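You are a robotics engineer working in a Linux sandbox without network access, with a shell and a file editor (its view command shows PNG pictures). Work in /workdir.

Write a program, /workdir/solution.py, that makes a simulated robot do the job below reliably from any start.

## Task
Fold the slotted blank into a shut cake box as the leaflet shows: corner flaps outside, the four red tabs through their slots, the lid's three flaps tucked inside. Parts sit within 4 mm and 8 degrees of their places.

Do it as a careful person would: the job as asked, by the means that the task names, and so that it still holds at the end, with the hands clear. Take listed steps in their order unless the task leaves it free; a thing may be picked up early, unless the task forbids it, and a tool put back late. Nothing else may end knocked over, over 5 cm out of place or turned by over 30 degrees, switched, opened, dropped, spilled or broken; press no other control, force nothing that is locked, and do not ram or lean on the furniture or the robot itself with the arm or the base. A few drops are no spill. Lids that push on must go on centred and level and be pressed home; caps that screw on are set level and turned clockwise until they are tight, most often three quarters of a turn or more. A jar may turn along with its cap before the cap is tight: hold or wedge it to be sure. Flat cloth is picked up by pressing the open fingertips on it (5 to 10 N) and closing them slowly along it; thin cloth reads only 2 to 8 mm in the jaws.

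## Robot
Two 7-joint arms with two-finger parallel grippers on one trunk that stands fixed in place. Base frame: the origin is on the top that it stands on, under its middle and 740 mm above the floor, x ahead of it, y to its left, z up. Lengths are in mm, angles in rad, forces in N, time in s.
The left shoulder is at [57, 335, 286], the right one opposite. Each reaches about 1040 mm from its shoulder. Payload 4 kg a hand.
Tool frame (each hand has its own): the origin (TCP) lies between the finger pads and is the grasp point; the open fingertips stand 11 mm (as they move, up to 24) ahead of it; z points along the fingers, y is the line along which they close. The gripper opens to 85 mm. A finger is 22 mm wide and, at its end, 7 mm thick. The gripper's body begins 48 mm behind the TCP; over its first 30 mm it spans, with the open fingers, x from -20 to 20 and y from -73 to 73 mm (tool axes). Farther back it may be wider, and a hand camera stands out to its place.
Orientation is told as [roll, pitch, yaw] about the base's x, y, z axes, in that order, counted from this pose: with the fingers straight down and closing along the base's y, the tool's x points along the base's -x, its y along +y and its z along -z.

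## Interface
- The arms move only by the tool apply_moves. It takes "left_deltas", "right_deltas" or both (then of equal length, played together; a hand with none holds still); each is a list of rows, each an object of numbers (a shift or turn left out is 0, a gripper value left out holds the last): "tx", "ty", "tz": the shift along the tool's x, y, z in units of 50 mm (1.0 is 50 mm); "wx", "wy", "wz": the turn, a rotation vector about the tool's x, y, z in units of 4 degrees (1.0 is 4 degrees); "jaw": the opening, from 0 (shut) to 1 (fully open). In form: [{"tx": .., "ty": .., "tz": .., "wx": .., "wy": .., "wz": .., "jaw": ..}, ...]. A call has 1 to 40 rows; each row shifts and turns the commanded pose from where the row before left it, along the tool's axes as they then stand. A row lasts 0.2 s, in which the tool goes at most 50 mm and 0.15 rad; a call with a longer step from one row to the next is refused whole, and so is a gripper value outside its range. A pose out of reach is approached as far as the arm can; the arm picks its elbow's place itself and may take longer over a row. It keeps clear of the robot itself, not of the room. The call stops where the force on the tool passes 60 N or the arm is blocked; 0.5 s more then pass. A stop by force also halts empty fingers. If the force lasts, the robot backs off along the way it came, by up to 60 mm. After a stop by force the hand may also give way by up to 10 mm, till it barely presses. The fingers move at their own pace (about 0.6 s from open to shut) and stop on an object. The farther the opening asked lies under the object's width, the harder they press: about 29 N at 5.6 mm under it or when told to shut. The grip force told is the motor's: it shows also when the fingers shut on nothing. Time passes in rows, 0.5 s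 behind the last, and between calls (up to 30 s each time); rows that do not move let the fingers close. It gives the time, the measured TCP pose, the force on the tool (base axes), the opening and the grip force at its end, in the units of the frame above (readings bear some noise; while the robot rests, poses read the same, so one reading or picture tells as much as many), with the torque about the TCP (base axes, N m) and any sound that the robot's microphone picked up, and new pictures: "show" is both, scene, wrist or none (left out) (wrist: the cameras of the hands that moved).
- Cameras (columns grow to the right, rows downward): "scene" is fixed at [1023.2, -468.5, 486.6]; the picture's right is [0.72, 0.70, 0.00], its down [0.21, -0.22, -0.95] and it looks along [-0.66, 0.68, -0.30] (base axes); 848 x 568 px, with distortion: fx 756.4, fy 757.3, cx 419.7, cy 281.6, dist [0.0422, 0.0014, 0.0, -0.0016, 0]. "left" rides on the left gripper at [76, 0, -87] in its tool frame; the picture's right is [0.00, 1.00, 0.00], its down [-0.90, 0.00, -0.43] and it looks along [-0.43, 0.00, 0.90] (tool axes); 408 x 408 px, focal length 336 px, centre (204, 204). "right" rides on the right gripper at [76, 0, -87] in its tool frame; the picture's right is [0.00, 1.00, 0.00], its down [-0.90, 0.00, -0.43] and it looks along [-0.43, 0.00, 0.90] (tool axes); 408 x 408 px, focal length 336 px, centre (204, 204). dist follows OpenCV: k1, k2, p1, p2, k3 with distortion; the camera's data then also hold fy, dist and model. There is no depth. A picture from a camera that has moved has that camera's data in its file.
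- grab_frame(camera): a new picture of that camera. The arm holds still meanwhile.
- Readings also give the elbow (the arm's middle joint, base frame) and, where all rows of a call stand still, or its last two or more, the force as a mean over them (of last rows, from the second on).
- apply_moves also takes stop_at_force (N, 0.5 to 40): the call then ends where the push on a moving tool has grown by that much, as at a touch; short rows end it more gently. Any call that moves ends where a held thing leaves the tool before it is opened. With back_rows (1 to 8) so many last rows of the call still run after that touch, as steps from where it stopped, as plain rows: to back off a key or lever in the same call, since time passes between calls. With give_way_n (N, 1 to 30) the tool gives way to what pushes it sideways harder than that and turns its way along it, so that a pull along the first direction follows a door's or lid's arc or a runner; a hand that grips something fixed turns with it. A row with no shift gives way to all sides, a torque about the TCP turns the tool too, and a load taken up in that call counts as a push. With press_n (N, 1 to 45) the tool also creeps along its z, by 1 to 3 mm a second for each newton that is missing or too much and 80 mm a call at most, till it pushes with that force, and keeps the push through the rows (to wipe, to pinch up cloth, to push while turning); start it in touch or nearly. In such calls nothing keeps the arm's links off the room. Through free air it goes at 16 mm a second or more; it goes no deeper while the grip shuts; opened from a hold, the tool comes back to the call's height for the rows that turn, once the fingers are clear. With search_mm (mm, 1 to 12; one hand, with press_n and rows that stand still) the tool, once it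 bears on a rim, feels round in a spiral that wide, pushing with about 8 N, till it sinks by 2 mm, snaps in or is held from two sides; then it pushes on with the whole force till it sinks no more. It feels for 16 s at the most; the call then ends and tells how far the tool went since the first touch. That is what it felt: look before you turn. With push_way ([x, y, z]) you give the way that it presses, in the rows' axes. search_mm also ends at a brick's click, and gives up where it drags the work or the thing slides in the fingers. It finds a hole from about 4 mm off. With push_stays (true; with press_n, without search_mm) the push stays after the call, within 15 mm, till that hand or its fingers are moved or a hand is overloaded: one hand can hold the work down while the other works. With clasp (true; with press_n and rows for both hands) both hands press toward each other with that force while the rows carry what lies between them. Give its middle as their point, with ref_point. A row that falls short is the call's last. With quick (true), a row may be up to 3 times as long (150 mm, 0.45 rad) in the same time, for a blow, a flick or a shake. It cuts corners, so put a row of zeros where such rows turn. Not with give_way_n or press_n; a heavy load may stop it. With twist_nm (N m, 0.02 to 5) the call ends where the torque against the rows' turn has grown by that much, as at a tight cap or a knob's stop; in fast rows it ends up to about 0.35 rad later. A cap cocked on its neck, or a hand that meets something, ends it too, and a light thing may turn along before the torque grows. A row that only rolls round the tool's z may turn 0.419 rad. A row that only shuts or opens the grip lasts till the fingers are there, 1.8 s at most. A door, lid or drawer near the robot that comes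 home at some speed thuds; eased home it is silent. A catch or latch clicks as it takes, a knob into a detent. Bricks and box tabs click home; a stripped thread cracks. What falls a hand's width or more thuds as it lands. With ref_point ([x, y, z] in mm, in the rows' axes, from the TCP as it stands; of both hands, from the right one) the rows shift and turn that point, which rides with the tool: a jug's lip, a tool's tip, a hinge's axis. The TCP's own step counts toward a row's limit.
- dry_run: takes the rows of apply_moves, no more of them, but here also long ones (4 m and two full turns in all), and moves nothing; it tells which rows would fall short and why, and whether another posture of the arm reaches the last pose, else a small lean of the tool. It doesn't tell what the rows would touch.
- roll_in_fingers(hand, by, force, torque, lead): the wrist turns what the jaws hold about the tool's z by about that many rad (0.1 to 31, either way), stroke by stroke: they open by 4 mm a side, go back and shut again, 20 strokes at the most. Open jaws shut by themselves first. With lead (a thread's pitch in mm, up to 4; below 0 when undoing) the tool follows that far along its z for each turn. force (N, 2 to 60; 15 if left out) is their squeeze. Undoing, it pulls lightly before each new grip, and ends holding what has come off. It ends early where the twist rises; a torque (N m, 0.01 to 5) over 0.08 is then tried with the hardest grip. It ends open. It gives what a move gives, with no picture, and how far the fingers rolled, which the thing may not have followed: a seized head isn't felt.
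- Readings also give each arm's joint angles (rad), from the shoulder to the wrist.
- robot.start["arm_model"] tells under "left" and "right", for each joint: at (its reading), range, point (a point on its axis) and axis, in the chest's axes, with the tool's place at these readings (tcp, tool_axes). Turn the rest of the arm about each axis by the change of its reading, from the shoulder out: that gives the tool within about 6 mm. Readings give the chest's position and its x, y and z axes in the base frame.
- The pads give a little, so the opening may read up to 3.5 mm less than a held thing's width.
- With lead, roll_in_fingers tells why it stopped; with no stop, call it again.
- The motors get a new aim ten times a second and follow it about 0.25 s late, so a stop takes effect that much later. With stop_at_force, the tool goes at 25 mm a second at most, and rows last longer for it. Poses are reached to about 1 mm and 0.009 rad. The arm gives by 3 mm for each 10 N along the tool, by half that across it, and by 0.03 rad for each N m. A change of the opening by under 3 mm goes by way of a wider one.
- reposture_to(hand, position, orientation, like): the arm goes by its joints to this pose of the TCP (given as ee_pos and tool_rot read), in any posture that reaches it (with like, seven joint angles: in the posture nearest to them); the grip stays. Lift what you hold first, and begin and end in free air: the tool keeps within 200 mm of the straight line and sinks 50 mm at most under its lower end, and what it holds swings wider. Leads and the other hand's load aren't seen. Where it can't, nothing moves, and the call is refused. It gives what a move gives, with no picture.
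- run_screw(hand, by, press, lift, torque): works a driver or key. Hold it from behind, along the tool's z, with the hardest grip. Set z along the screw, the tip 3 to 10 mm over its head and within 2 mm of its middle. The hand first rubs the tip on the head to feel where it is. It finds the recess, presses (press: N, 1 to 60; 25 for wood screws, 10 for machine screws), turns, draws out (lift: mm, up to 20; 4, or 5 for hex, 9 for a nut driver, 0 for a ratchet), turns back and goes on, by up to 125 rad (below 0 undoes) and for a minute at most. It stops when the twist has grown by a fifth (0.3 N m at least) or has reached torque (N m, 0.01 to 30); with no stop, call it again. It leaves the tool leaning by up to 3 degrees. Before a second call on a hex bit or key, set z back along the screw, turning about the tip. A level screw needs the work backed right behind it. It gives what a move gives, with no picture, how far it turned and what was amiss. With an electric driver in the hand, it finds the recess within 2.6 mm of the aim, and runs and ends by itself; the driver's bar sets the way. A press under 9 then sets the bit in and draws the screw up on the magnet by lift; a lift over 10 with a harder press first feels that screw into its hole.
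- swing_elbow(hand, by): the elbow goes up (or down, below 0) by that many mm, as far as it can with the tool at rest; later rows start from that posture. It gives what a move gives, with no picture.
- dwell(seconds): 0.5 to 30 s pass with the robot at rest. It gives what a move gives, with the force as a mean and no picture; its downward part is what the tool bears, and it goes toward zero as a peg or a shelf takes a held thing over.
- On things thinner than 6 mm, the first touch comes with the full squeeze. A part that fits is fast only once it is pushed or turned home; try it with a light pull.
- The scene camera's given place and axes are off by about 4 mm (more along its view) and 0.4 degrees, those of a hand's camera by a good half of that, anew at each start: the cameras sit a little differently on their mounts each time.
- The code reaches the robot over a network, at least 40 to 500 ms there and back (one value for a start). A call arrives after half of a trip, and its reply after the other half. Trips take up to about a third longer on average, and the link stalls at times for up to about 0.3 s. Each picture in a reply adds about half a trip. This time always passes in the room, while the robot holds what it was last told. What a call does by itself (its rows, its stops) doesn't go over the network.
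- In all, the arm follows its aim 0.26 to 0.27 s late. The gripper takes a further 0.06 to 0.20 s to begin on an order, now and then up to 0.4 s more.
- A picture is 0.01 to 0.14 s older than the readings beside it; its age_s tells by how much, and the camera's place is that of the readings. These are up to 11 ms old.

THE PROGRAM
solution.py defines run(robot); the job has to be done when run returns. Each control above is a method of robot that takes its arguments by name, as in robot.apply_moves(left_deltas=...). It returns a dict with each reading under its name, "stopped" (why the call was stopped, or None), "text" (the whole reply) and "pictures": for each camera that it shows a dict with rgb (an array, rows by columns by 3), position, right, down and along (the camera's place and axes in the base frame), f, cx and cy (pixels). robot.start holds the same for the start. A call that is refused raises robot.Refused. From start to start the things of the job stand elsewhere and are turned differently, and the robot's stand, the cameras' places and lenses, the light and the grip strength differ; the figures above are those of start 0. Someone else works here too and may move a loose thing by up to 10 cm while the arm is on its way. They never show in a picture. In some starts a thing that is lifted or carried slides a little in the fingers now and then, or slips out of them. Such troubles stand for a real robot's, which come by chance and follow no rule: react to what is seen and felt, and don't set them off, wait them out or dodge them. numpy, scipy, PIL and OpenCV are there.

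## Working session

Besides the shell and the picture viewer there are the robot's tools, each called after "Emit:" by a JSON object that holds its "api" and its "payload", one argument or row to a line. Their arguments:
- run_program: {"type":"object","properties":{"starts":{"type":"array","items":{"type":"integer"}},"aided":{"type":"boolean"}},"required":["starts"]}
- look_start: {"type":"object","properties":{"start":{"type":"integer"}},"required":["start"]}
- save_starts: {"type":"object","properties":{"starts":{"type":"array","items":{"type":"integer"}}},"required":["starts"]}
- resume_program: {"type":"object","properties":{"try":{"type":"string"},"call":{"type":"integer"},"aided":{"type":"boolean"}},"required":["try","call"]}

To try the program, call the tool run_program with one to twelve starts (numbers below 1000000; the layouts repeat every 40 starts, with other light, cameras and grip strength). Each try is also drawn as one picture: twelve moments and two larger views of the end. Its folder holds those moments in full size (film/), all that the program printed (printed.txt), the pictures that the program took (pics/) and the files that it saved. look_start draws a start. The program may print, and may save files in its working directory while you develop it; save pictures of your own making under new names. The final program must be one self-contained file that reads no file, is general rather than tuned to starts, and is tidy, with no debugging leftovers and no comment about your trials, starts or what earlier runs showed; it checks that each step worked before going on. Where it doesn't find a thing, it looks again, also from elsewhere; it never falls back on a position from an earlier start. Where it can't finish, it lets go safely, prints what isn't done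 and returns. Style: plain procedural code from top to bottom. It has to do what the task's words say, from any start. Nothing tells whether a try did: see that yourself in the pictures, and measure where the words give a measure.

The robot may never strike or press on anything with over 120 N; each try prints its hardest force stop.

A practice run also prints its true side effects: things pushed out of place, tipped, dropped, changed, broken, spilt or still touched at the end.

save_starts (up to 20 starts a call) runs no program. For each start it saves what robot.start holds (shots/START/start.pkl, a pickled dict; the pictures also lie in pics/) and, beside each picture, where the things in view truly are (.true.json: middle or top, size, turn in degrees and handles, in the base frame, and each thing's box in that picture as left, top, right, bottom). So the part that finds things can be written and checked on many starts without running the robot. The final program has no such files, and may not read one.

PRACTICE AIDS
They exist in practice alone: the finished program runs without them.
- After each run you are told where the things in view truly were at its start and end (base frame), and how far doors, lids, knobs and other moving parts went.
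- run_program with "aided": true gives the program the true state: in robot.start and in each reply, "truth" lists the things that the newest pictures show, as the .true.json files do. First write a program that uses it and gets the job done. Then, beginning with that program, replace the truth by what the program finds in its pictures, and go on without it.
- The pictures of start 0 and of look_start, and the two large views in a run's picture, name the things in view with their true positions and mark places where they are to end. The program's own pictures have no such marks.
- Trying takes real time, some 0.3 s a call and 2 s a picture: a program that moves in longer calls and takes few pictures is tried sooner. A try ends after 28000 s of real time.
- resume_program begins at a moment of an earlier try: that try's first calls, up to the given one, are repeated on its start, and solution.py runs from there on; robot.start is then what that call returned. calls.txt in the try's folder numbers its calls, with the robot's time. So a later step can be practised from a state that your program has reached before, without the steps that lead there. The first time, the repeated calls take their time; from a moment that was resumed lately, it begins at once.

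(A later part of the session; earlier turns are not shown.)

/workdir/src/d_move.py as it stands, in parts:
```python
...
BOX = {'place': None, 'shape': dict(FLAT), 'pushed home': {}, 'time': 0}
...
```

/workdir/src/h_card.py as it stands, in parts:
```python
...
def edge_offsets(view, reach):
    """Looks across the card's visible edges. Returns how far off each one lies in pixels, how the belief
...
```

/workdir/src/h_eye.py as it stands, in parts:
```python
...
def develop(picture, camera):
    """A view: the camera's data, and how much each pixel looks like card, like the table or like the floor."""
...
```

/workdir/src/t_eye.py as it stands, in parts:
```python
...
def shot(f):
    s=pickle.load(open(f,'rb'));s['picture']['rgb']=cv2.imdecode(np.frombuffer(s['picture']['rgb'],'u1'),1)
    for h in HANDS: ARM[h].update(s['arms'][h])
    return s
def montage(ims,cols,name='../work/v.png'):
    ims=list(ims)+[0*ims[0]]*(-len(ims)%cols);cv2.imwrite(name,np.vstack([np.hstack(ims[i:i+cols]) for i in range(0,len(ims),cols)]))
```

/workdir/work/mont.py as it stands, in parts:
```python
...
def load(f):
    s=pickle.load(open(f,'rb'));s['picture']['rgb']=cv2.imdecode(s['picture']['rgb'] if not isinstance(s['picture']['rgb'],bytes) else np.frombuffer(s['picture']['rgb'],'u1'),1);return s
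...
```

```bash
cd /workdir/src; cat h_look.py i_run.py dev_truth.py dev_log.py dev_room.py dev_fake.py
```

```text
# ---------------------------------------------------------------- looking round

OVERLOOK = {hand: pose([440, -220 * SIDES[hand], 315], turn(Z, 180 + 15 * SIDES[hand]) @ TOOL_DOWN) for hand in HANDS}
VIEW_AXES = [turn(Z, toward) @ turn(Y, lean) @ turn(Z, roll) @ TOOL_DOWN
             for lean in (0, 22) for toward in range(0, 360, 60) for roll in range(0, 360, 45) if lean or not toward]


def view_from(robot, hand, spot, distance, used):
    """Takes a picture down the fingers at a spot, turned as unlike the used poses as the arm allows."""
    tools = np.array([drawn_back(pose(spot, axes), distance) for axes in VIEW_AXES])
    rooms = way_rooms(hand, [{'keys': tool[None], 'opening': 40, 'room': 1} for tool in tools], np.eye(4)[None])[0][0]
    unlike = [min([apart(tool, other)[1] for other in used], default=0) for tool in tools]
    for index in np.argsort(-(np.minimum(rooms, 0.6) * 2 + unlike))[:12]:
        route = rooms[index] > 0 and route_from_here(hand, tools[index], FULLY_OPEN)
        if route:
            play(robot, hand, route)
            used.append(tools[index])
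            return settle(robot, hand)
    return None


# ---------------------------------------------------------------- doing the work

TAB_HOLDS_S = 700


def press(robot, hand, push, idle):
    """Goes on, a little at a time, until the fingertips push with about this force. Returns whether they do."""
    arm, way = ARM[hand], unit(push)
    for _ in range(5):
        missing = (push + arm['force'] - idle) @ way
        if missing < 0.2 * np.linalg.norm(push):
            return True
        deeper = pose(min(4 if way[2] < -0.9 else 1.5, missing / 2.5) * way)
        arm['ground'] = deeper @ arm['ground']
        play(robot, hand, [(deeper @ arm['tool'], arm['opening'], 2.0)])
    return False


def begin(robot, hand, way):
    """Takes a hand from its parking place to the card, aims by its camera, and follows a way."""
    arm = ARM[hand]
    travel(robot, hand, placed(way['path'] + way['leave'], on_table(BOX['place'])))
    aim(settle(robot, hand), hand)
    arm.update(ground=on_table(BOX['place']), way=way, since=BOX['time'])
    idle = arm['force']
    play(robot, hand, placed(way['path'][1:], arm['ground']))
    if way['press'] is not None and not press(robot, hand, arm['ground'][:3, :3] @ way['press'], idle) and way['press'][2]:
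        raise RuntimeError(f'the {hand} hand found nothing to press on')
    note('  way', hand, *way.get('name', ''), 'F', ((arm['force'] - idle) @ arm['ground'][:3, :3]).round())


def leave(robot, hand):
    arm = ARM[hand]
    play(robot, hand, placed(arm['way']['leave'], arm['ground']))
    arm['way'] = None


def carry_out(robot, job, plan):
    """Does a job with one hand holding and the other working, and looks at what came of it."""
    worker, holder, before = plan['worker'], OTHER[plan['worker']], (BOX['place'], dict(BOX['shape']))
    if plan['steady']:
        begin(robot, worker, plan['steady'])
    begin(robot, holder, plan['hold'])
    BOX['shape'].update({name: job['after'][name] for name in ('tipped', 'back wall')})
    BOX['place'] = place_of(on_table(BOX['place']) @ on_table(job['shift']))
    if plan['steady']:
        leave(robot, worker)
        park(robot, worker)
    if plan['work']:
        begin(robot, worker, plan['work'])
        BOX['shape'].update(job['changes'])
        BOX['pushed home'].update({name: BOX['time'] for name in job['changes'] if 'corner' in name and plan['work']['press'] is not None})
        if 'holder leaves first' in job:
            leave(robot, holder)
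        leave(robot, worker)
        inspect(settle(robot, worker), worker, job['changes'])
        park(robot, worker)
    if ARM[holder]['way']:
        leave(robot, holder)
    inspect(settle(robot, holder), holder, job['changes'])
    park(robot, holder)
    take_stock(robot, [before])


def relocate(robot, stages, shunned):
    """Moves the blank to where both hands can do the coming work."""
    for hand, way, track in plan_carry(BOX['shape'], BOX['place'], stages, shunned):
        note('carry', hand, 'pinch' if way['turns'] else 'drag', track[0].round(), '->', track[-1].round())
        before, error = (BOX['place'], dict(BOX['shape'])), BOX['place'] - track[0]
        error[2] = wrap(error[2])
        if np.abs(error).max() > 15:
            return
        track = track + error * np.linspace([1, 1, 1], [0, 0, not way['turns']], len(track))
        begin(robot, hand, carrying(way, track))
        BOX['place'] = track[-1]
        leave(robot, hand)
        park(robot, hand)
        take_stock(robot, [before])


def let_go(robot):
    """Takes both hands off the card, straight back along their fingers, and parks them."""
    for hand in sorted(HANDS, key=lambda hand: -ARM[hand]['since']):
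        arm = ARM[hand]
        if arm['way']:
            opening, arm['way'] = arm['way']['opening'], None
            play(robot, hand, [(arm['tool'], opening, SLOW)] * 2 + [(drawn_back(arm['tool'], 90), opening, STEADY)])
    for hand in sorted(HANDS, key=lambda hand: apart(ARM[hand]['tool'], PARK[OTHER[hand]])[0]):
        park(robot, hand)


def coming_stages(jobs):
    """These jobs, and the jobs of the next two steps as they will be by then."""
    stages, shape = [jobs], dict(BOX['shape'])
    for _ in range(2):
        for job in stages[-1]:
            shape.update(job['changes'])
        make, parts = next_step(shape)
        if parts:
            stages.append([make(dict(shape), part) for part in parts])
    return stages


def advance(robot, make, parts, whim, shunned):
    """Does the easiest of these parts, or else moves the blank. Returns the part that was worked on."""
    jobs = [make(dict(BOX['shape']), part) for part in parts]
    plans = [plan_job(job, BOX['place'], whim) for job in jobs]
    scores = [plan['score'] if plan else 0 for plan in plans]
    best = int(np.argmax(scores))
    if scores[best] <= (0 if shunned else 0.6):
        shunned.append(BOX['place'])
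        return relocate(robot, coming_stages(jobs), shunned)
    for hand in HANDS:
        calibrate(robot, hand)
    note(make.__name__, parts[best], plans[best]['worker'], '%.2f' % scores[best])
    carry_out(robot, jobs[best], plans[best])
    shunned.clear()
    return parts[best]


def fold_box(robot):
    """Works through the leaflet, each time from the first step that the pictures show as not done."""
    tries, troubles, shunned = {}, 0, []
    while True:
        checkpoint(robot)
        tired = [flap for flap, time in BOX['pushed home'].items() if BOX['time'] - time > TAB_HOLDS_S and BOX['shape']['lid'] < 20]
        make, parts = next_step(BOX['shape'], tired)
        if not parts:
            return
        failed = max(tries.get((make, part), 0) for part in parts)
        if failed > 4 or len(shunned) > 5:
            raise RuntimeError(f'repeated tries did not fold: {", ".join(map(str, parts))}')
        try:
            part = advance(robot, make, parts, 0.1 * min(3, failed + troubles), shunned)
            tries[make, part] = tries.get((make, part), 0) + 1
        except (RuntimeError, robot.Refused) as trouble:
            note('TROUBLE', trouble, loud=True)
            troubles += 1
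            if troubles > 8:
                raise
            let_go(robot)
            take_stock(robot, [])


def run(robot):
    take_readings(robot.start)
    for hand in HANDS:
        ARM[hand].update(tool=ARM[hand]['measured'], opening=FULLY_OPEN, way=None, since=0)
    try:
        survey(robot)
        fold_box(robot)
        print('The box is folded and shut.')
    except (RuntimeError, robot.Refused) as trouble:
        print('Not done:', trouble)


from scipy.optimize import least_squares
EDGE = {0: 300, 8: 390, 13: 300, 14: 200, 15: 250, 16: 300, 23: 300, 25: 300, 29: 300, 32: 300, 34: 300, 37: 300, 39: 300}
PIVOT = {'left wall': 0, 'right wall': 0, 'front wall': 0, 'back wall': 0, 'lid': 0, 'tuck flap': 0}
PIVOT.update({n: 33.9 for n in PANELS if 'corner' in n})
CAMERA, SHOTS = {}, []


def from_truth(truth):
    seen = {t['name'][16:] or 'box': t for t in truth if 'sturdy' in t['name']}
    now = {n: t['now'] for n, t in seen.items() if 'now' in t}
    shape = {**BOX['shape'], **now}
    names = [n for n in seen if n in PIVOT]
    def miss(p):
        frames = panel_frames({**shape, 'tipped': p[3]})
        spots = [moved(on_table(p[:3]) @ frames[n], [[PIVOT[n], 0, 0]])[0] - seen[n]['pivot'] for n in names]
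        if 'box' in seen:
            spots.append(moved(on_table(p[:3]) @ frames['base'], [[0, 0, 0]])[0] - seen['box']['centre'])
        return np.r_[np.ravel(spots), 0.01 * (p - first)]
    first = np.r_[BOX['place'], BOX['shape']['tipped']]
    fit = least_squares(miss, first)
    return fit.x, now, np.abs(fit.fun).max()


def brief(name):
    return ''.join(w[0] for w in name.split())


def record(kind, camera, hands_off, names=()):
    reply = DEV['reply']
    p, now, worst = from_truth(reply['truth'])
    picture = dict(reply['pictures'][camera]); picture['rgb'] = cv2.imencode('.png', picture['rgb'])[1].tobytes()
    shot = dict(kind=kind, camera=camera, picture=picture, place=BOX['place'], shape=dict(BOX['shape']), true=p, now=now, names=list(names), call=DEV['calls'],
                arms={h: {k: v for k, v in ARM[h].items() if k != 'way'} for h in HANDS})
    pickle.dump(shot, open('shot_%03d_%s.pkl' % (DEV['calls'], camera), 'wb'))
    odd = {brief(n): a for n, a in sorted(now.items()) if abs(a - BOX['shape'][n]) > 1.0}
    shift = p - np.r_[BOX['place'], BOX['shape']['tipped']]
    if hands_off and odd or np.abs(shift[:3]).max() > 2: note('   ', kind, camera, 'moved', shift.round(1), odd if hands_off else '')
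    BOX['place'] = p[:3]
    if hands_off:
        BOX['shape'].update(now)
        if kind == 'stock': BOX['shape']['tipped'] = 90 * (p[3] > 45)
    return np.abs(shift[:3]).max()


def aim(picture, hand):
    if record('aim', hand, False) > 10:
        raise RuntimeError('the blank has moved')


def inspect(picture, hand, names):
    record('inspect', hand, True, names)


def take_stock(robot, others):
    robot.grab_frame(camera='scene')
    record('stock', 'scene', True)


def calibrate(robot, hand):
    if hand not in CAMERA:
        used = CAMERA[hand] = []
        for distance in (260, 140, 260, 140):
            if view_from(robot, hand, moved(on_table(BOX['place']), [[0, 30, 0]])[0], distance, used):
                record('calib', hand, False)
        note('calib', hand, len(used), ['%.1f' % apart(used[0], u)[1] for u in used])
        park(robot, hand)


def survey(robot):
    things = {t['name']: t for t in robot.start['truth']}
    box = things['sturdy cake box']
    BOX['place'] = np.array([*box['centre'][:2], box['yaw']])
    shots = [t for t in STARTS if np.abs(np.array(t[:2]) - box['centre'][:2]).max() < 3]
    true_room(things.values(), shots[0][2] if shots else None)
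    DEV['reply'] = robot.start
    for camera in ('scene', 'left', 'right'): record('start', camera, False)
    for hand in sorted(HANDS, key=lambda hand: apart(ARM[hand]['tool'], PARK[OTHER[hand]])[0]):
        park(robot, hand)
    for hand in HANDS:
        settle(robot, hand); record('survey', hand, False)
        play(robot, hand, [(OVERLOOK[hand], FULLY_OPEN, FAST)])
        settle(robot, hand); record('survey', hand, False)
    robot.grab_frame(camera='scene'); record('survey', 'scene', False)
    for hand in HANDS: park(robot, hand)
    take_stock(robot, [])


STARTS = [(117.0, 182.0, 300), (237.0, -346.0, None), (221.0, 45.0, None), (231.0, -322.0, None), (318.0, -418.0, None), (218.0, 10.0, None), (249.0, -323.0, None), (214.0, -290.0, None), (100.0, 179.0, 390), (184.0, -228.0, None), (152.0, -142.0, None), (170.0, -162.0, None), (183.0, -23.0, None), (133.0, -26.0, 300), (53.0, 130.0, 200), (94.0, 179.0, 250), (155.0, 163.0, 300), (211.0, 84.0, None), (209.0, -103.0, None), (220.0, -12.0, None), (204.0, -118.0, None), (272.0, -423.0, None), (244.0, -346.0, None), (162.0, 176.0, 300), (171.0, 111.0, None), (161.0, 140.0, 300), (132.0, -176.0, None), (120.0, -178.0, None), (8.0, -147.0, None), (111.0, 168.0, 300), (286.0, -336.0, None), (216.0, -130.0, None), (156.0, 41.0, 300), (198.0, -57.0, None), (174.0, 99.0, 300), (209.0, -38.0, None), (189.0, -235.0, None), (164.0, 152.0, 300), (242.0, -288.0, None), (122.0, 171.0, 300)]


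# ---------------------------------------------------------------- DEV logging and resuming
import base64, pickle, zlib, time
DEV = {'calls': 0, 'time': 0, 'saved': -1, 'log': open('log.txt', 'w')}


def note(*words, loud=None):
    line = '%3d %4.0f ' % (DEV['calls'], DEV['time']) + ' '.join(map(str, words))
    DEV['log'].write(line + '\n'); DEV['log'].flush()
    if loud or LOUD:
        print(line)


def note_heard(reply):
    for line in reply['text'].split('\n'):
        if 'heard' in line: note('   ', line)


def note_way(ways, *name):
    ways[-1]['name'] = name


class Counted:
    def __init__(self, robot):
        self.robot, self.start, self.Refused = robot, robot.start, robot.Refused

    def __getattr__(self, name):
        def call(*a, **k):
            DEV['calls'] += 1
            reply = getattr(self.robot, name)(*a, **k)
            DEV['time'] = reply.get('time', DEV['time'])
            DEV['reply'] = reply
            return reply
        return call


def checkpoint(robot):
    if DEV['saved'] != DEV['calls']:
        DEV['saved'] = DEV['calls']
        state = {name: globals()[name] for name in ('ARM', 'BOX', 'KEEP', 'CAMERA') if name in globals()}
        open('state_%03d.z' % DEV['calls'], 'wb').write(zlib.compress(pickle.dumps(state)))


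KEEP = {}
plain_run, plain_survey, plain_set_room = run, survey, set_room


def set_room(filled, table):
    KEEP['room'] = (np.packbits(filled), table)
    plain_set_room(filled, table)


def survey(robot):
    if not RESUME:
        return plain_survey(robot)
    for name, value in pickle.loads(zlib.decompress(base64.b64decode(RESUME[1]))).items():
        globals()[name].update(value)
    DEV['calls'] = DEV['saved'] = RESUME[0]
    set_room(np.unpackbits(KEEP['room'][0])[:GRID_SIZE.prod()].reshape(GRID_SIZE).astype(bool), KEEP['room'][1])


def run(robot):
    plain_run(Counted(robot))
    note('end', loud=True)
def true_room(things, table=None):
    filled = np.zeros(GRID_SIZE, bool)
    for t in things:
        if 'leaflet' in t['name']:
            L = (GRID - [t['centre'][0], t['centre'][1], 0]) @ turn(Z, t['yaw'])
            filled |= (np.abs(L[..., 0]) < 212) & (np.abs(L[..., 1]) < 100) & (L[..., 2] < np.clip((L[..., 1] + 100) * 2.4, 10, 268))
        if 't-shirt' in t['name']:
            filled |= (np.hypot(GRID[..., 0] - t['centre'][0], GRID[..., 1] - t['centre'][1]) < 115) & (GRID[..., 2] < 150)
    filled |= (np.abs(GRID[..., 1]) > 540) | (GRID[..., 0] > 580) | (GRID[..., 0] + GRID[..., 1] > 800)
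    set_room(filled, GRID[:, :, 0, 0] < (table or 600))


import sys,time,json,pickle,os
os.chdir('/workdir/src')
for f in 'a_geo b_arm c_room d_move e_ways f_jobs g_plan h_look dev_room i_run'.split(): exec(compile(open(f+'.py').read(),f+'.py','exec'))
sys.path.insert(0,'../work');from room import things
EDGE={0:300,8:390,13:300,14:200,15:250,16:300,23:300,25:300,29:300,32:300,34:300,37:300,39:300}
class Refused(Exception): pass
class Fake:
    Refused=Refused
    def __init__(s,n):
        s.n=n;s.start=pickle.load(open(f'../shots/{n}/start.pkl','rb'));s.start['time']=0;s.t=0;s.rep=0
        s.q={h:np.array(s.start[h+'_joint angles']) for h in HANDS};s.open={h:85 for h in HANDS}
        s.T={h:pose(s.start[h+'_ee_pos'],Rotation.from_euler('xyz',s.start[h+'_tool_rot']).as_matrix()@TOOL_DOWN) for h in HANDS}
    def reply(s,text=''):
        r={'text':text,'stopped':None,'time':s.t,'pictures':{'left':1,'right':1}}
        for h in HANDS:
            r.update({h+'_ee_pos':s.T[h][:3,3],h+'_tool_rot':Rotation.from_matrix(s.T[h][:3,:3]@TOOL_DOWN).as_euler('xyz'),h+'_joint angles':s.q[h],h+'_elbow':forward(h,s.q[h])[1],h+'_wrist_force':np.array([0,0,22.])*(ARM[h].get('way') is not None),h+'_opening':s.open[h]})
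        return r
    def apply_moves(s,**k):
        s.t+=0.9
        for h in HANDS:
            for r in k.get(h+'_deltas',[]):
                s.t+=0.2
                G=s.T[h]@pose(50*np.array([r['tx'],r['ty'],r['tz']]),Rotation.from_rotvec(4*np.array([r['wx'],r['wy'],r['wz']]),degrees=True).as_matrix())
                for T in between(s.T[h],G,22,0.07): s.q[h]=joint_step(h,joint_step(h,s.q[h],T),T)
                s.T[h]=G
                if 'jaw' in r: s.open[h]=85*r['jaw']
                if (s.q[h]<JOINT_LOW).any() or (s.q[h]>JOINT_HIGH).any():
                    import traceback;print(s.q[h].round(2),G[:3,3].round(),[f.name for f in traceback.extract_stack()][3:]);return s.reply('out of reach')
        return s.reply()
    def swing_elbow(s,hand,by):
        s.t+=3;q,e=elbow_up(hand,s.T[hand]);d=s.q[hand]-q
        q=q+d*min(1,28/np.linalg.norm(forward(hand,s.q[hand])[1]-e))
        for i in range(4): q=joint_step(hand,q,s.T[hand])
        s.q[hand]=q;return s.reply()
    def reposture_to(s,hand,position,orientation,like):
        s.t+=10;s.rep+=1;s.T[hand]=pose(position,Rotation.from_euler('xyz',orientation).as_matrix()@TOOL_DOWN);s.q[hand]=np.array(like);return s.reply()
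rng=np.random.default_rng(1);LOG=[]
def note(*a,loud=0):
    if loud: print('   ',*a)
    LOG.append(' '.join(map(str,a)))
    if V: print('%4.0f'%(time.time()-T0),LOG[-1])
def note_way(ways,*name): ways[-1]['name']=name
def checkpoint(robot): pass
def aim(*a): pass
def inspect(*a): pass
def note_heard(r): pass
CAMERA={}
def calibrate(robot,hand):
    if hand not in CAMERA:
        used=CAMERA[hand]=[]
        for distance in (260,140,260,140): view_from(robot,hand,moved(on_table(BOX['place']),[[0,30,0]])[0],distance,used)
        note('calib',hand,len(used),['%.1f'%apart(used[0],u)[1] for u in used]);park(robot,hand)
def take_stock(robot,o): robot.t+=2;BOX['place']=BOX['place']+rng.normal(0,1,3)*[1,1,0.3]
def survey(robot):
    th=things(robot.n);true_room(th.values(),EDGE.get(robot.n));b=th['sturdy cake box']
    BOX.update(place=np.array([*b['centre'][:2],b['yaw']]),shape=dict(FLAT))
    for h in sorted(HANDS,key=lambda h:apart(ARM[h]['tool'],PARK[OTHER[h]])[0]): park(robot,h)
V=len(sys.argv)==2
for n in map(int,sys.argv[1:]):
    T0=time.time();LOG.clear();CAMERA.clear();BOX['pushed home'].clear();r=Fake(n);run(r)
    print(n,'cpu %.0f robot %.0f'%(time.time()-T0,r.t),'repostures',r.rep,'carries',sum(l.startswith('carry') for l in LOG),'min score',min([l[-4:] for l in LOG if '_job' in l] or '-'),'last:',[l for l in LOG if 'stroke' not in l][-1:],flush=True)
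```

```bash
cd /workdir/src; cat h_eye.py h_room.py h_card.py t3.py t_eye.py t_load.py t1.py
```

```text
# ---------------------------------------------------------------- pictures

# Colours as log(red / green), log(blue / green), counted from those of the table's top.
PALETTE = {'table': (0, 0), 'white': (0.05, 0.02), 'floor': (0.10, -0.11), 'card': (0.20, -0.30), 'mast': (0, 0.16)}
NOTHING, TAN, GREEN, RED, PRINTED = range(5)
CAMERAS = ('scene', *HANDS)
LENS = {camera: {'tints': np.zeros((200, 200), 'f4'), 'error': np.zeros(6)} for camera in CAMERAS}


def step_up(values, middle, width):
    return np.clip(0.5 + (values - middle) / width, 0, 1)


def tints_of(rgb, blur):
    logs = np.log(cv2.GaussianBlur(rgb.astype('f4'), (0, 0), blur) + 4)
    return logs[..., ::2] - logs[..., 1:2]


def colour_cast(camera, tints):
    """The table's colour in a camera: the shift that best lays the palette over all that it has seen."""
    seen = LENS[camera]['tints']
    seen += np.histogram2d(*tints[::2, ::2].reshape(-1, 2).T, bins=200, range=[(-1, 1)] * 2)[0]
    shares = cv2.GaussianBlur(seen, (0, 0), 1) ** 0.4
    match = sum(np.roll(shares, np.rint(-100 * np.array(tint)).astype(int), (0, 1)) * (1 + (name == 'table'))
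                for name, tint in PALETTE.items())
    return np.array(np.unravel_index(np.argmax(match), match.shape), 'f4') / 100 - 0.995


def camera_pose(view):
    error = LENS[view['camera']]['error']
    return view['pose'] @ pose(error[:3], Rotation.from_rotvec(error[3:], degrees=True).as_matrix())


def project(view, points):
    """The pixels of some points, and how far ahead of the camera they lie."""
    camera = camera_pose(view)
    local = (points - camera[:3, 3]) @ camera[:3, :3]
    return view['f'] * local[..., :2] / np.maximum(local[..., 2:], 1) + view['centre'], local[..., 2]


def sample(image, pixels):
    """An image's values at pixels (an array of rows, columns and two); 0 outside of it."""
    return cv2.remap(image, pixels.astype('f4'), None, cv2.INTER_LINEAR)


def develop(picture, camera):
    """A view: the camera's data, and how much each pixel looks like card, like the table or like the floor."""
    rgb, f, centre = np.ascontiguousarray(picture['rgb']), picture['f'], np.array([picture['cx'], picture['cy']])
    if picture.get('dist') is not None:
        lens = [np.array([[f, 0, centre[0]], [0, fy, centre[1]], [0, 0, 1]]) for fy in (picture['fy'], f)]
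        rgb = cv2.undistort(rgb, lens[0], np.array(picture['dist'], float), None, lens[1])
    view = {'camera': camera, 'f': f, 'centre': centre - 0.5,
            'pose': pose(picture['position'], np.column_stack([picture[name] for name in ('right', 'down', 'along')]))}
    soft = tints_of(rgb, 1.6)
    cast = colour_cast(camera, soft)
    soft, (warm, blue) = soft - cast, np.moveaxis(tints_of(rgb, 0.7) - cast, -1, 0)
    red, green = step_up(warm, 0.55, 0.3), step_up(-warm, 0.3, 0.3)
    tan = step_up(1.55 * warm - 2.3 * blue, 0.67, 0.3) * (1 - red) * (1 - green)
    for name, reach in (('table', 0.024), ('floor', 0.035)):
        view[name] = step_up(-np.linalg.norm(soft - np.float32(PALETTE[name]), axis=-1), -reach, 0.012)
    hidden = np.zeros(tan.shape, 'u1')
    for hand in HANDS:
        for pixel, depth, radius in zip(*project(view, standing_balls(hand)), RADII + 4):
            if depth > radius + 5:
                cv2.circle(hidden, pixel.astype(int).tolist(), int(f * radius / np.sqrt(depth ** 2 - radius ** 2)), 1, -1)
    view['looks'] = np.dstack([1 - tan - green - red, tan, green, red])
    view['open'] = np.maximum.reduce([1 - hidden, view['table'], view['floor'], 1 - view['looks'][..., NOTHING]])
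    return view


# ---------------------------------------------------------------- seeing the room
#
# The table stands in a corner, with a wall along its back and one at its right end.
# A shelf hangs on the wall at its back.

TABLE_HALF = np.array([625, 400])
SHELF_HEIGHT, SHELF_DEPTH = 738, 340
THINGS_HEIGHT = 280


def find_table(view):
    """The pose of the table's top: x along it, y toward its back."""
    plane = 8.0 * (np.moveaxis(np.mgrid[:321, :321][::-1], 0, -1) - 160)
    pixels = project(view, np.pad(plane, ((0, 0), (0, 0), (0, 1))))[0]
    table, floor, seen, (plain, tan, green, _) = (sample(view[name], pixels).T for name in ('table', 'floor', 'open', 'looks'))
    votes = (table - (0.15 * seen * plain + 0.6 * floor) * (1 - table)).T
    feet, best = np.array([[0, 0], SHOULDER['left'][:2], SHOULDER['right'][:2]]), (-np.inf, None)
    for yaw in range(180):
        turned = cv2.warpAffine(votes, cv2.getRotationMatrix2D((160, 160), yaw, 1), (321, 321))
        scores = cv2.blur(turned, (TABLE_HALF // 4 | 1).tolist(), borderType=cv2.BORDER_CONSTANT)
        for foot in feet @ turn(Z, yaw)[:2, :2]:
            scores[(np.abs(plane - foot) > TABLE_HALF - 20).any(-1)] = -np.inf
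        if scores.max() > best[0]:
            best = scores.max(), on_table([0, 0, yaw]) @ pose([*plane.reshape(-1, 2)[np.argmax(scores)], 0])
    local = (plane - best[1][:2, 3]) @ best[1][:2, :2]
    on_top = (np.abs(local) < TABLE_HALF).all(-1)
    # The green things stand farther back than the blank.
    ahead, behind = (np.average(local[..., 1], weights=on_top * colour.T + 1e-9) for colour in (tan, green))
    return best[1] @ on_table([0, 0, 180 * (ahead > behind)])


# ---------------------------------------------------------------- seeing the card

NAMES = list(PANELS)
CREASES = NAMES[1:]
HALF_THICK = 0.8
CANVAS_LOW, CANVAS_SIZE, CANVAS_SCALE = np.array([-75, -65]), np.array([780, 760]), 4
MIDDLES = np.array([DOTS[name].mean(0) for name in NAMES], 'f4')


def paint(name):
    """A panel's looks on its inner face, on its outer face and on its cut edge."""
    faces = np.zeros((3, *CANVAS_SIZE[::-1]), 'u1')
    outline = np.array(PANELS[name][4])
    holes = [[(y, 8.7), (y + 7.7, 8.7), (y + 7.7, 30.3), (y, 30.3)] for y in (-32.9, 25.2) if name in ('left wall', 'right wall')]
    holes += [[(9 * np.cos(a), 66.2 - 7 * np.sin(a)) for a in np.linspace(0, np.pi, 9)]] * (name == 'front wall')
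    for face, look in zip(faces, (TAN, {'base': TAN, 'lid': PRINTED, 'back wall': PRINTED}.get(name, GREEN), GREEN)):
        for polygon, value in [(outline, look)] + [(hole, NOTHING) for hole in holes]:
            cv2.fillPoly(face, [np.rint((np.array(polygon) - CANVAS_LOW) * CANVAS_SCALE).astype('i4')], value)
    if name.endswith('tab'):
        faces[:2, ndimage.binary_erosion(faces[2], iterations=CANVAS_SCALE)] = RED
    return faces


def rim(name):
    """Points on a panel's outline, the outline's direction there, and the number of each point's side."""
    corners, rows = np.pad(np.array(PANELS[name][4], float), ((0, 0), (0, 1))), []
    for side, (a, b) in enumerate(zip(corners, np.roll(corners, -1, 0))):
        count = int(np.linalg.norm(b - a) / 4) + 1
        rows += [(*(a + (b - a) * share), *unit(b - a), side) for share in (np.arange(count) + 0.5) / count]
    return np.array(rows)


def rides_on(name, crease):
    return name == crease or name != 'base' and rides_on(PANELS[name][0], crease)


FACES = np.array([paint(name) for name in NAMES])
RIM = np.vstack([np.pad(rim(name), ((0, 0), (0, 1)), constant_values=index) for index, name in enumerate(NAMES)])
RIM_PANEL = RIM[:, 7].astype(int)
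RIM_SIDE = 10 * RIM_PANEL + RIM[:, 6].astype(int)
RIDES = np.array([[rides_on(name, crease) for crease in CREASES] for name in NAMES])


def frames_at(place, shape):
    return on_table(place) @ np.array(list(panel_frames(shape).values()))


def cast(view, pixels, frames, panels=np.arange(len(NAMES))):
    """What these pixels should show of some panels, and how far ahead of the camera it lies."""
    local = (np.linalg.inv(frames[panels]) @ camera_pose(view)).astype('f4')
    rays = np.pad((pixels.reshape(-1, 2) - view['centre']) / view['f'], ((0, 0), (0, 1)), constant_values=1).astype('f4')
    looks, depths = np.zeros(len(rays), 'u1'), np.full(len(rays), np.inf, 'f4')
    for panel, camera in zip(panels, local):
        eye, ways = camera[:3, 3], rays @ camera[:3, :3].T
        outer = int(eye[2] < 0)
        near, far = ((HALF_THICK * sign * (1 - 2 * outer) - eye[2]) / (ways[:, 2] + 1e-9) for sign in (1, -1))
        closest = ways @ (MIDDLES[panel] - eye) / (ways ** 2).sum(1)
        for face, depth in ((outer, near), (2, np.minimum(np.maximum(closest, near), far))):
            spots = (eye[:2] + depth[:, None] * ways[:, :2] - CANVAS_LOW) * CANVAS_SCALE + 0.5
            hits = np.flatnonzero((depth > 0) & (depth < depths) & (spots > 0).all(1) & (spots < CANVAS_SIZE).all(1))
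            shown = FACES[panel, face, spots[hits, 1].astype(int), spots[hits, 0].astype(int)]
            hits = hits[shown > 0]
            looks[hits], depths[hits] = shown[shown > 0], depth[hits]
    return looks.reshape(pixels.shape[:-1]), depths.reshape(pixels.shape[:-1])


def likeness(view, pixels, surely):
    """How well some pixels fit each look. With surely, only the table and the floor count as no card."""
    looks = sample(view['looks'], pixels)
    if surely:
        looks[..., NOTHING] = sample(view['table'], pixels) + sample(view['floor'], pixels)
    return np.concatenate([looks, looks[..., TAN, None] + looks[..., GREEN, None]], -1)


def picked(scores, looks):
    return np.take_along_axis(scores, looks[..., None].astype(int), -1)[..., 0]


# What is believed, as one vector with a covariance: the place, the creases, and each camera's error.
FIRST_CAMERA = 3 + len(CREASES)
FIRST_DOUBT = np.r_[8, 8, 4, [1.5] * len(CREASES), [4, 4, 7, 0.4, 0.4, 0.4], [2.5, 2.5, 2.5, 0.25, 0.25, 0.25] * 2]
DOUBT = {'covariance': np.diag(FIRST_DOUBT ** 2), 'unseen': set()}


def belief():
    return np.r_[BOX['place'], [BOX['shape'][name] for name in CREASES], *[LENS[camera]['error'] for camera in CAMERAS]]


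def believe(vector):
    BOX['place'] = vector[:3].copy()
    BOX['shape'].update(zip(CREASES, vector[3:FIRST_CAMERA].tolist()))
    for camera, error in zip(CAMERAS, vector[FIRST_CAMERA:].reshape(-1, 6)):
        LENS[camera]['error'] = error.copy()


def doubt(mm=0.0, creases=(), degrees=0.0):
    """Widens the doubt about the place and about some creases."""
    extra = np.r_[mm, mm, mm / 2, [degrees * (name in creases) for name in CREASES], [0] * 18]
    DOUBT['covariance'] = DOUBT['covariance'] + np.diag(extra ** 2)


def edge_offsets(view, reach):
    """Looks across the card's visible edges. Returns how far off each one lies in pixels, how the belief
    moves it, its weight, and whether it was found."""
    frames, camera = frames_at(BOX['place'], BOX['shape']), camera_pose(view)
    points = moved(frames[RIM_PANEL], RIM[:, None, :3])[:, 0]
    pixels, depths = project(view, points)
    along = project(view, moved(frames[RIM_PANEL], RIM[:, None, :3] + RIM[:, None, 3:6])[:, 0])[0] - pixels
    normals = unit(along[:, ::-1] * [1, -1])
    shown = (depths > 40) & (sample(view['open'], pixels[:, None] + np.array([[-4], [0], [4]]) * normals[:, None]).min(1) > 0.5)
    shown[shown] = cast(view, pixels[shown], frames)[1] > depths[shown] - 5
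    expected = np.zeros((len(points), 15), 'u1')
    expected[shown] = cast(view, pixels[shown, None] + np.linspace(-3.5, 3.5, 15)[:, None] * normals[shown, None], frames)[0]
    shown &= (expected[:, :, None] != expected[:, None]).mean((1, 2)) > 0.25
    shown &= np.linalg.norm(along, axis=1) * depths / view['f'] > 0.2
    if not shown.any():
        return np.zeros(0), np.zeros((0, len(FIRST_DOUBT))), np.zeros(0), np.zeros(0, bool)
    points, pixels, depths, normals, expected = (array[shown] for array in (points, pixels, depths, normals, expected))
    steps = np.arange(-2 * reach, 2 * reach + 1) / 2
    scores = likeness(view, pixels[:, None] + np.arange(-2 * reach - 7, 2 * reach + 8)[:, None] / 2 * normals[:, None], False)
    match = np.mean([picked(scores[:, k:k + len(steps)], expected[:, k, None]) for k in range(15)], 0)
    best = np.argmax(match - 0.12 * np.abs(steps) / reach, 1).clip(1, len(steps) - 2)
    before, peak, after = match[np.arange(len(best))[:, None], best[:, None] + [-1, 0, 1]].T
    offsets = steps[best] + 0.25 * ((after - before) / np.maximum(2 * peak - before - after, 1e-3)).clip(-2, 2)
    found = (peak > 0.7) & (peak > match[:, :2].max(1) + 0.08) & (peak > match[:, -2:].max(1) + 0.08)
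    local = (points - camera[:3, 3]) @ camera[:3, :3]
    pull = np.c_[normals, -(normals * local[:, :2]).sum(1) / depths] * (view['f'] / depths)[:, None]
    push, jacobian = pull @ camera[:3, :3].T, np.zeros((len(points), len(FIRST_DOUBT)))
    jacobian[:, :3] = np.c_[push[:, :2], np.radians(np.cross(points - [*BOX['place'][:2], 0], push)[:, 2])]
    turning = np.einsum('nkd,kd->nk', np.cross(points[:, None] - frames[1:, :3, 3], push[:, None]), np.cross(frames[1:, :3, 1], frames[1:, :3, 2]))
    jacobian[:, 3:FIRST_CAMERA] = np.radians(turning) * RIDES[RIM_PANEL[shown]] * [name not in BOX['level'] for name in CREASES]
    first = FIRST_CAMERA + 6 * CAMERAS.index(view['camera'])
    jacobian[:, first:first + 6] = np.c_[-pull, np.radians(np.cross(pull, local))]
    sharing = np.bincount(RIM_SIDE[shown])[RIM_SIDE[shown]]
    return offsets, jacobian, 1 / (0.5 ** 2 + sharing * (0.25 ** 2 + (0.3 * view['f'] / depths) ** 2)), found


def fit_edges(views):
    """Updates the belief from the edges in some views. Returns how many of them then fit, and how many don't."""
    prior, trust = belief(), np.linalg.inv(DOUBT['covariance'])
    for reach in (18, 9, 4, 3):
        offsets, jacobian, weights, found = map(np.concatenate, zip(*[edge_offsets(view, reach) for view in views]))
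        change, start = np.zeros(len(prior)), belief()
        for scale in np.geomspace(reach, 0.6 + reach / 8, 6):
            firm = weights * found / (1 + ((offsets - jacobian @ change) / scale) ** 2) ** 2
            sureness = trust + jacobian.T * firm @ jacobian
            change = np.linalg.solve(sureness, jacobian.T @ (firm * offsets) + trust @ (prior - start))
        believe(start + change)
    DOUBT['covariance'] = np.linalg.inv(sureness)
    fitting = found & (np.abs(offsets - jacobian @ change) < 1.5)
    return fitting.sum(), (~fitting).sum()
from t_eye import *
run=sys.argv[1];fs=sorted(glob.glob(f'../runs/032_start{run}/shot_*.pkl'));fresh();ims=[]
def draw(s,v,size=408):
    H,W=v['table'].shape;px=np.moveaxis(np.mgrid[:H,:W][::-1],0,-1).astype('f4');L=cast(v,px,frames_at(BOX['place'],BOX['shape']))[0]
    im=s['picture']['rgb'][...,::-1].copy();im[v['open']<0.5]//=2;e=(L!=np.roll(L,1,0))|(L!=np.roll(L,1,1));im[e]=(255,0,255)
    if W>408:
        c=project(v,np.array([*BOX['place'][:2],30]))[0].astype(int).clip(140,[W-140,H-140]);im=im[c[1]-140:c[1]+140,c[0]-140:c[0]+140]
    im=cv2.resize(im,(size,size));cv2.putText(im,f"{s['call']} {s['kind']}",(3,14),0,0.5,(0,0,255),1);return im
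if __name__=='__main__':
  show=set(map(int,sys.argv[2:]));first=True;E=[]
  for f in fs:
    s=shot(f);t=time.time();v=develop(s['picture'],s['camera']);t1=time.time()
    if s['kind']=='start' and s['camera']!='scene' or s['kind']=='survey': continue
    true={**s['shape'],**s['now']};true['tipped']=90*(s['true'][3]>45)
    BOX['level']=[n for n in('back wall','lid') if abs(true[n]-true['tipped']*(n!='lid'))<3 and (n!='lid' or true['tipped'] or true['back wall']<3)]
    if first: BOX['place']=s['true'][:3]+[3,-3,2];BOX['shape']=dict(FLAT);first=False;last=s['true'][:3]
    ch=[n for n in CREASES if abs(true[n]-BOX['shape'][n])>8];BOX['shape'].update({n:true[n]+3 for n in ch},tipped=true['tipped']);BOX['shape'].update({n:true['tipped']*(n!='lid') for n in BOX['level']})
    if np.abs(s['true'][:3]-last).max()>8: BOX['place']=s['true'][:3]+[3,-3,2];doubt(5)
    last=s['true'][:3]
    if s['kind']!='calib': doubt(2 if s['kind']!='stock' else 0.5,CREASES,1.0)
    doubt(0,ch,5)
    g,b=fit_edges([v]);e=BOX['place']-s['true'][:3];e[2]=wrap(e[2]);sd=np.sqrt(np.diag(DOUBT['covariance']))
    bad={''.join(w[0] for w in n.split()):round(BOX['shape'][n]-a) for n,a in s['now'].items() if abs(BOX['shape'][n]-a)>(6 if 'tab' in n else 3)}
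    E.append((s['kind'],*e))
    if 'v' in os.environ or np.abs(e).max()>1.5 or b>g/2 or s['kind']=='calib': print(s['call'],s['kind'],s['camera'],g,b,e.round(1),sd[:3].round(1),bad)
    if s['call'] in show: ims.append(draw(s,v))
  print('t',t1-t,time.time()-t1,{c:LENS[c]['error'] for c in CAMERAS})
  for k in('aim','inspect','stock'): a=np.array([e[1:] for e in E if e[0]==k]);print(k,a.mean(0),a.std(0),np.abs(a).max(0))
  if ims: montage(ims,4)
import sys,os,pickle,zlib,time,glob,json
os.chdir('/workdir/src')
for f in 'a_geo b_arm c_room d_move e_ways f_jobs g_plan h_eye h_room h_card h_look'.split():
    if os.path.exists(f+'.py'): exec(compile(open(f+'.py').read(),f+'.py','exec'))
def note(*a,**k): print(*a)
def note_way(ways,*name): ways[-1]['name']=name
np.set_printoptions(suppress=True,precision=2,linewidth=170)
sys.path.insert(0,'../work');from room import things
def fresh():
    for c in CAMERAS: LENS[c].update(tints=np.zeros((200,200),'f4'),error=np.zeros(6))
def start(n):
    fresh();s=pickle.load(open(f'../shots/{n}/start.pkl','rb'));s['time']=0;take_readings(s)
    for h in HANDS: ARM[h].update(tool=ARM[h]['measured'],opening=85,way=None,since=0)
    return s,[develop(s['pictures'][c],c) for c in CAMERAS]
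def shot(f):
    s=pickle.load(open(f,'rb'));s['picture']['rgb']=cv2.imdecode(np.frombuffer(s['picture']['rgb'],'u1'),1)
    for h in HANDS: ARM[h].update(s['arms'][h])
    return s
def montage(ims,cols,name='../work/v.png'):
    ims=list(ims)+[0*ims[0]]*(-len(ims)%cols);cv2.imwrite(name,np.vstack([np.hstack(ims[i:i+cols]) for i in range(0,len(ims),cols)]))
import sys,os,pickle,zlib,time
os.chdir('/workdir/src')
for f in 'a_geo b_arm c_room d_move e_ways f_jobs g_plan dev_room i_run'.split(): exec(compile(open(f+'.py').read(),f+'.py','exec'))
def note(*a): print(*a)
def note_way(ways,*name): ways[-1]['name']=name
KEEP={}
def load(d,c):
    for n,v in pickle.loads(zlib.decompress(open(f'../runs/{d}/state_{c:03d}.z','rb').read())).items(): globals().setdefault(n,{}).update(v)
    set_room(np.unpackbits(KEEP['room'][0])[:GRID_SIZE.prod()].reshape(GRID_SIZE).astype(bool), KEEP['room'][1])
np.set_printoptions(suppress=True,precision=2,linewidth=170)
from t_eye import *
ims=[];T={}
for n in range(40):
    s,views=start(n);t=time.time();g=T[n]=find_table(views[0]);dt=time.time()-t
    m=np.linalg.inv(g);th=things(n);sh=th.get('green staff t-shirt')
    print(n,place_of(g).round(),'shirt',sh and moved(m,[sh['centre']])[0,:2].round(),'Lsh',moved(m,[SHOULDER['left']])[0,:2].round(),'Rsh',moved(m,[SHOULDER['right']])[0,:2].round())
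    v=views[0];im=np.dstack([v['table']*255,v['floor']*200+v['looks'][...,2]*120,v['looks'][...,1]*255+(1-v['open'])*70]).clip(0,255).astype('u1').copy()
    c=np.array([(1,1),(-1,1),(-1,-1),(1,-1),(1,1)])*TABLE_HALF
    for k in range(4):
        p,d=project(v,moved(g,np.pad(np.linspace(c[k],c[k+1],80),((0,0),(0,1)))))
        for q in p[d>50]: cv2.circle(im,q.astype(int).tolist(),4,(255,255,255) if k in(0,3) else (0,255,255),-1)
    im=cv2.resize(im,(339,227),interpolation=cv2.INTER_AREA);cv2.putText(im,str(n),(4,220),0,0.7,(255,255,255),2);ims.append(im)
print(dt);montage(ims,5);pickle.dump(T,open('../work/tables.pkl','wb'))
```

```bash
cd /workdir/src; ls ../runs/032_start33/shot_* | sed 's/.*shot_//; s/.pkl//' | tr '\n' ' '; for r in 0 1 14 28; do ls ../runs/032_start$r/shot_* | wc -l; done
```

```text
000_left 000_right 000_scene 005_left 007_left 008_right 010_right 011_scene 014_scene 016_left 018_left 020_left 022_left 025_right 027_right 029_right 031_right 034_left 039_right 043_right 046_left 048_scene 050_left 054_scene 056_left 061_right 065_right 068_left 070_scene 072_left 077_right 080_right 083_left 085_scene 087_right 093_left 096_left 099_right 101_scene 103_right 108_left 111_left 114_right 116_scene 118_left 123_right 126_right 129_left 131_scene 133_left 137_right 140_right 143_left 145_scene 147_left 152_right 155_right 158_left 160_scene 162_left 167_right 170_right 173_left 175_scene 177_right 183_left 189_left 192_right 194_scene 196_right 201_left 210_left 213_right 215_scene 217_right 222_left 229_right 233_right 236_left 238_scene 240_left 244_scene 246_left 250_right 257_right 260_left 262_scene 264_left 268_right 272_right 275_left 277_scene 279_right 285_left 289_left 292_right 294_scene 296_left 300_right 306_right 309_left 311_scene 313_left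 317_right 324_right 327_left 329_scene 331_left 335_right 339_right 342_left 344_scene 346_left 351_scene 354_right 107
3
98
103
```

View /workdir/work/v.png

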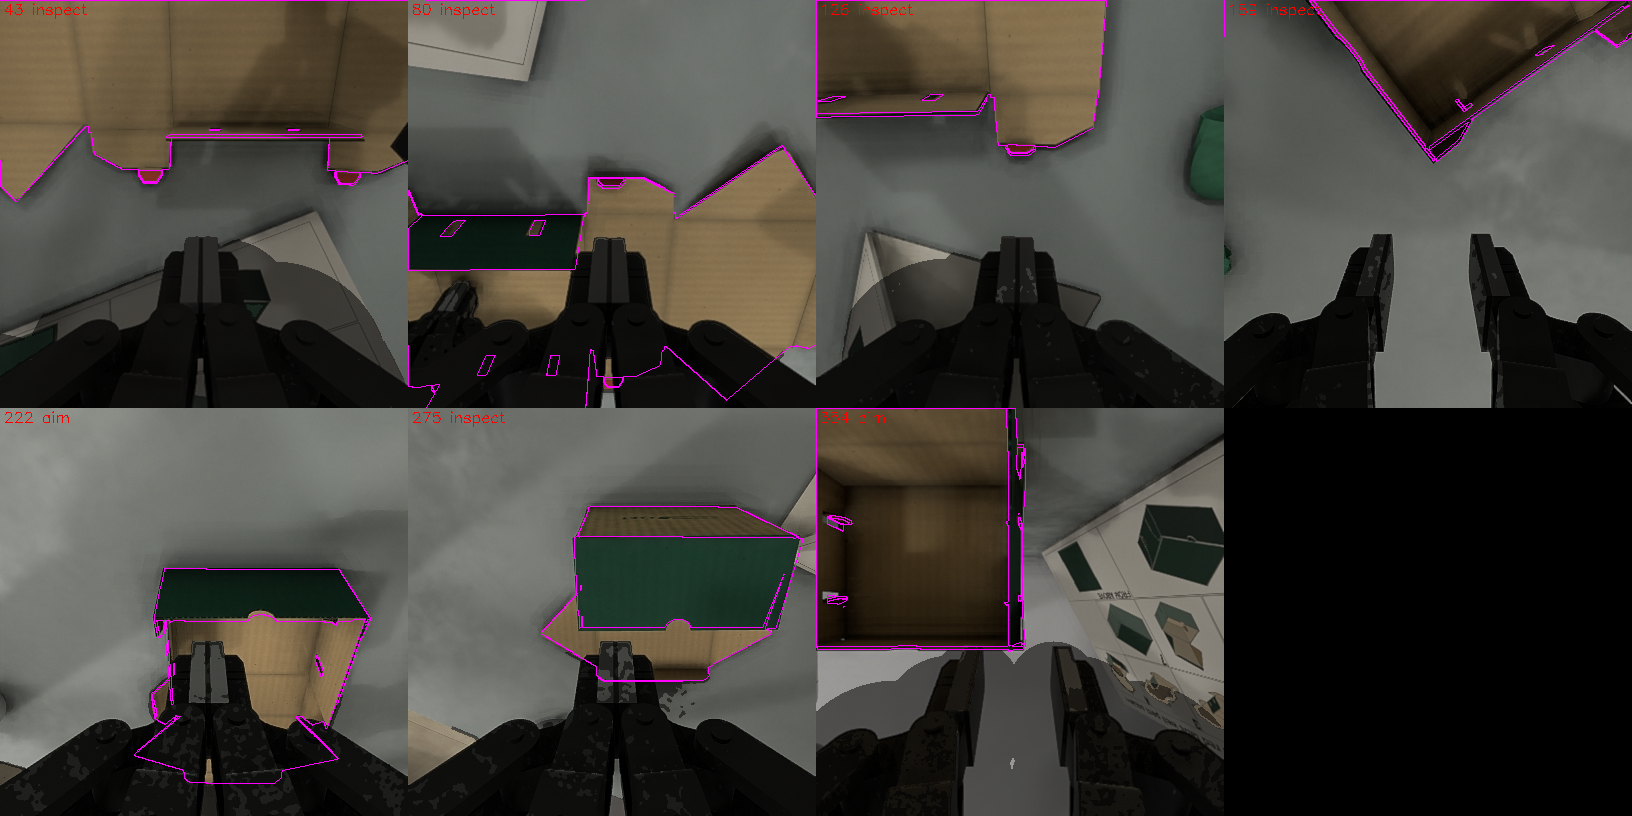

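```bash
cd /workdir/src; cat > t5.py <<'E'
from t_eye import *
run=sys.argv[1];L=pickle.load(open(f'../work/lens{run}.pkl','rb'));LENS.update(L);BOX['level']=[];ims=[]
for c in sys.argv[2:]:
    s=shot(glob.glob(f'../runs/032_start{run}/shot_{int(c):03d}_*.pkl')[0]);v=develop(s['picture'],s['camera'])
    BOX['place']=s['true'][:3].copy();BOX['shape']={**s['shape'],**s['now'],'tipped':s['true'][3]}
    o,J,w,f=edge_offsets(v,3);a=s['picture']['rgb'][...,::-1];l=v['looks'];b=(l[...,1:]@np.array([[80,170,220],[0,160,0],[0,0,255]])+v['table'][...,None]*60).clip(0,255).astype('u1')
    px=DBG['px']
    if s['camera']=='scene':
        c0=px.mean(0).astype(int)-[102,102];a,b=[cv2.resize(i[c0[1]:c0[1]+204,c0[0]:c0[0]+204],None,fx=2,fy=2,interpolation=cv2.INTER_NEAREST) for i in(a,b)];px=(px-c0+.5)*2-.5
    a,b=[cv2.resize(i,None,fx=1.5,fy=1.5,interpolation=cv2.INTER_NEAREST) for i in(a,b)]
    for p,k,n,d in zip(px*1.5+.25,f,DBG['n'],o):
        cv2.circle(b,p.round().astype(int).tolist(),1,(255,255,255) if k else (255,0,255),-1)
    ims+=[a,b]
montage(ims[::2]+ims[1::2],len(ims)//2)
E
python3 t5.py 33 77 31 70
```

```text
(no output)
```

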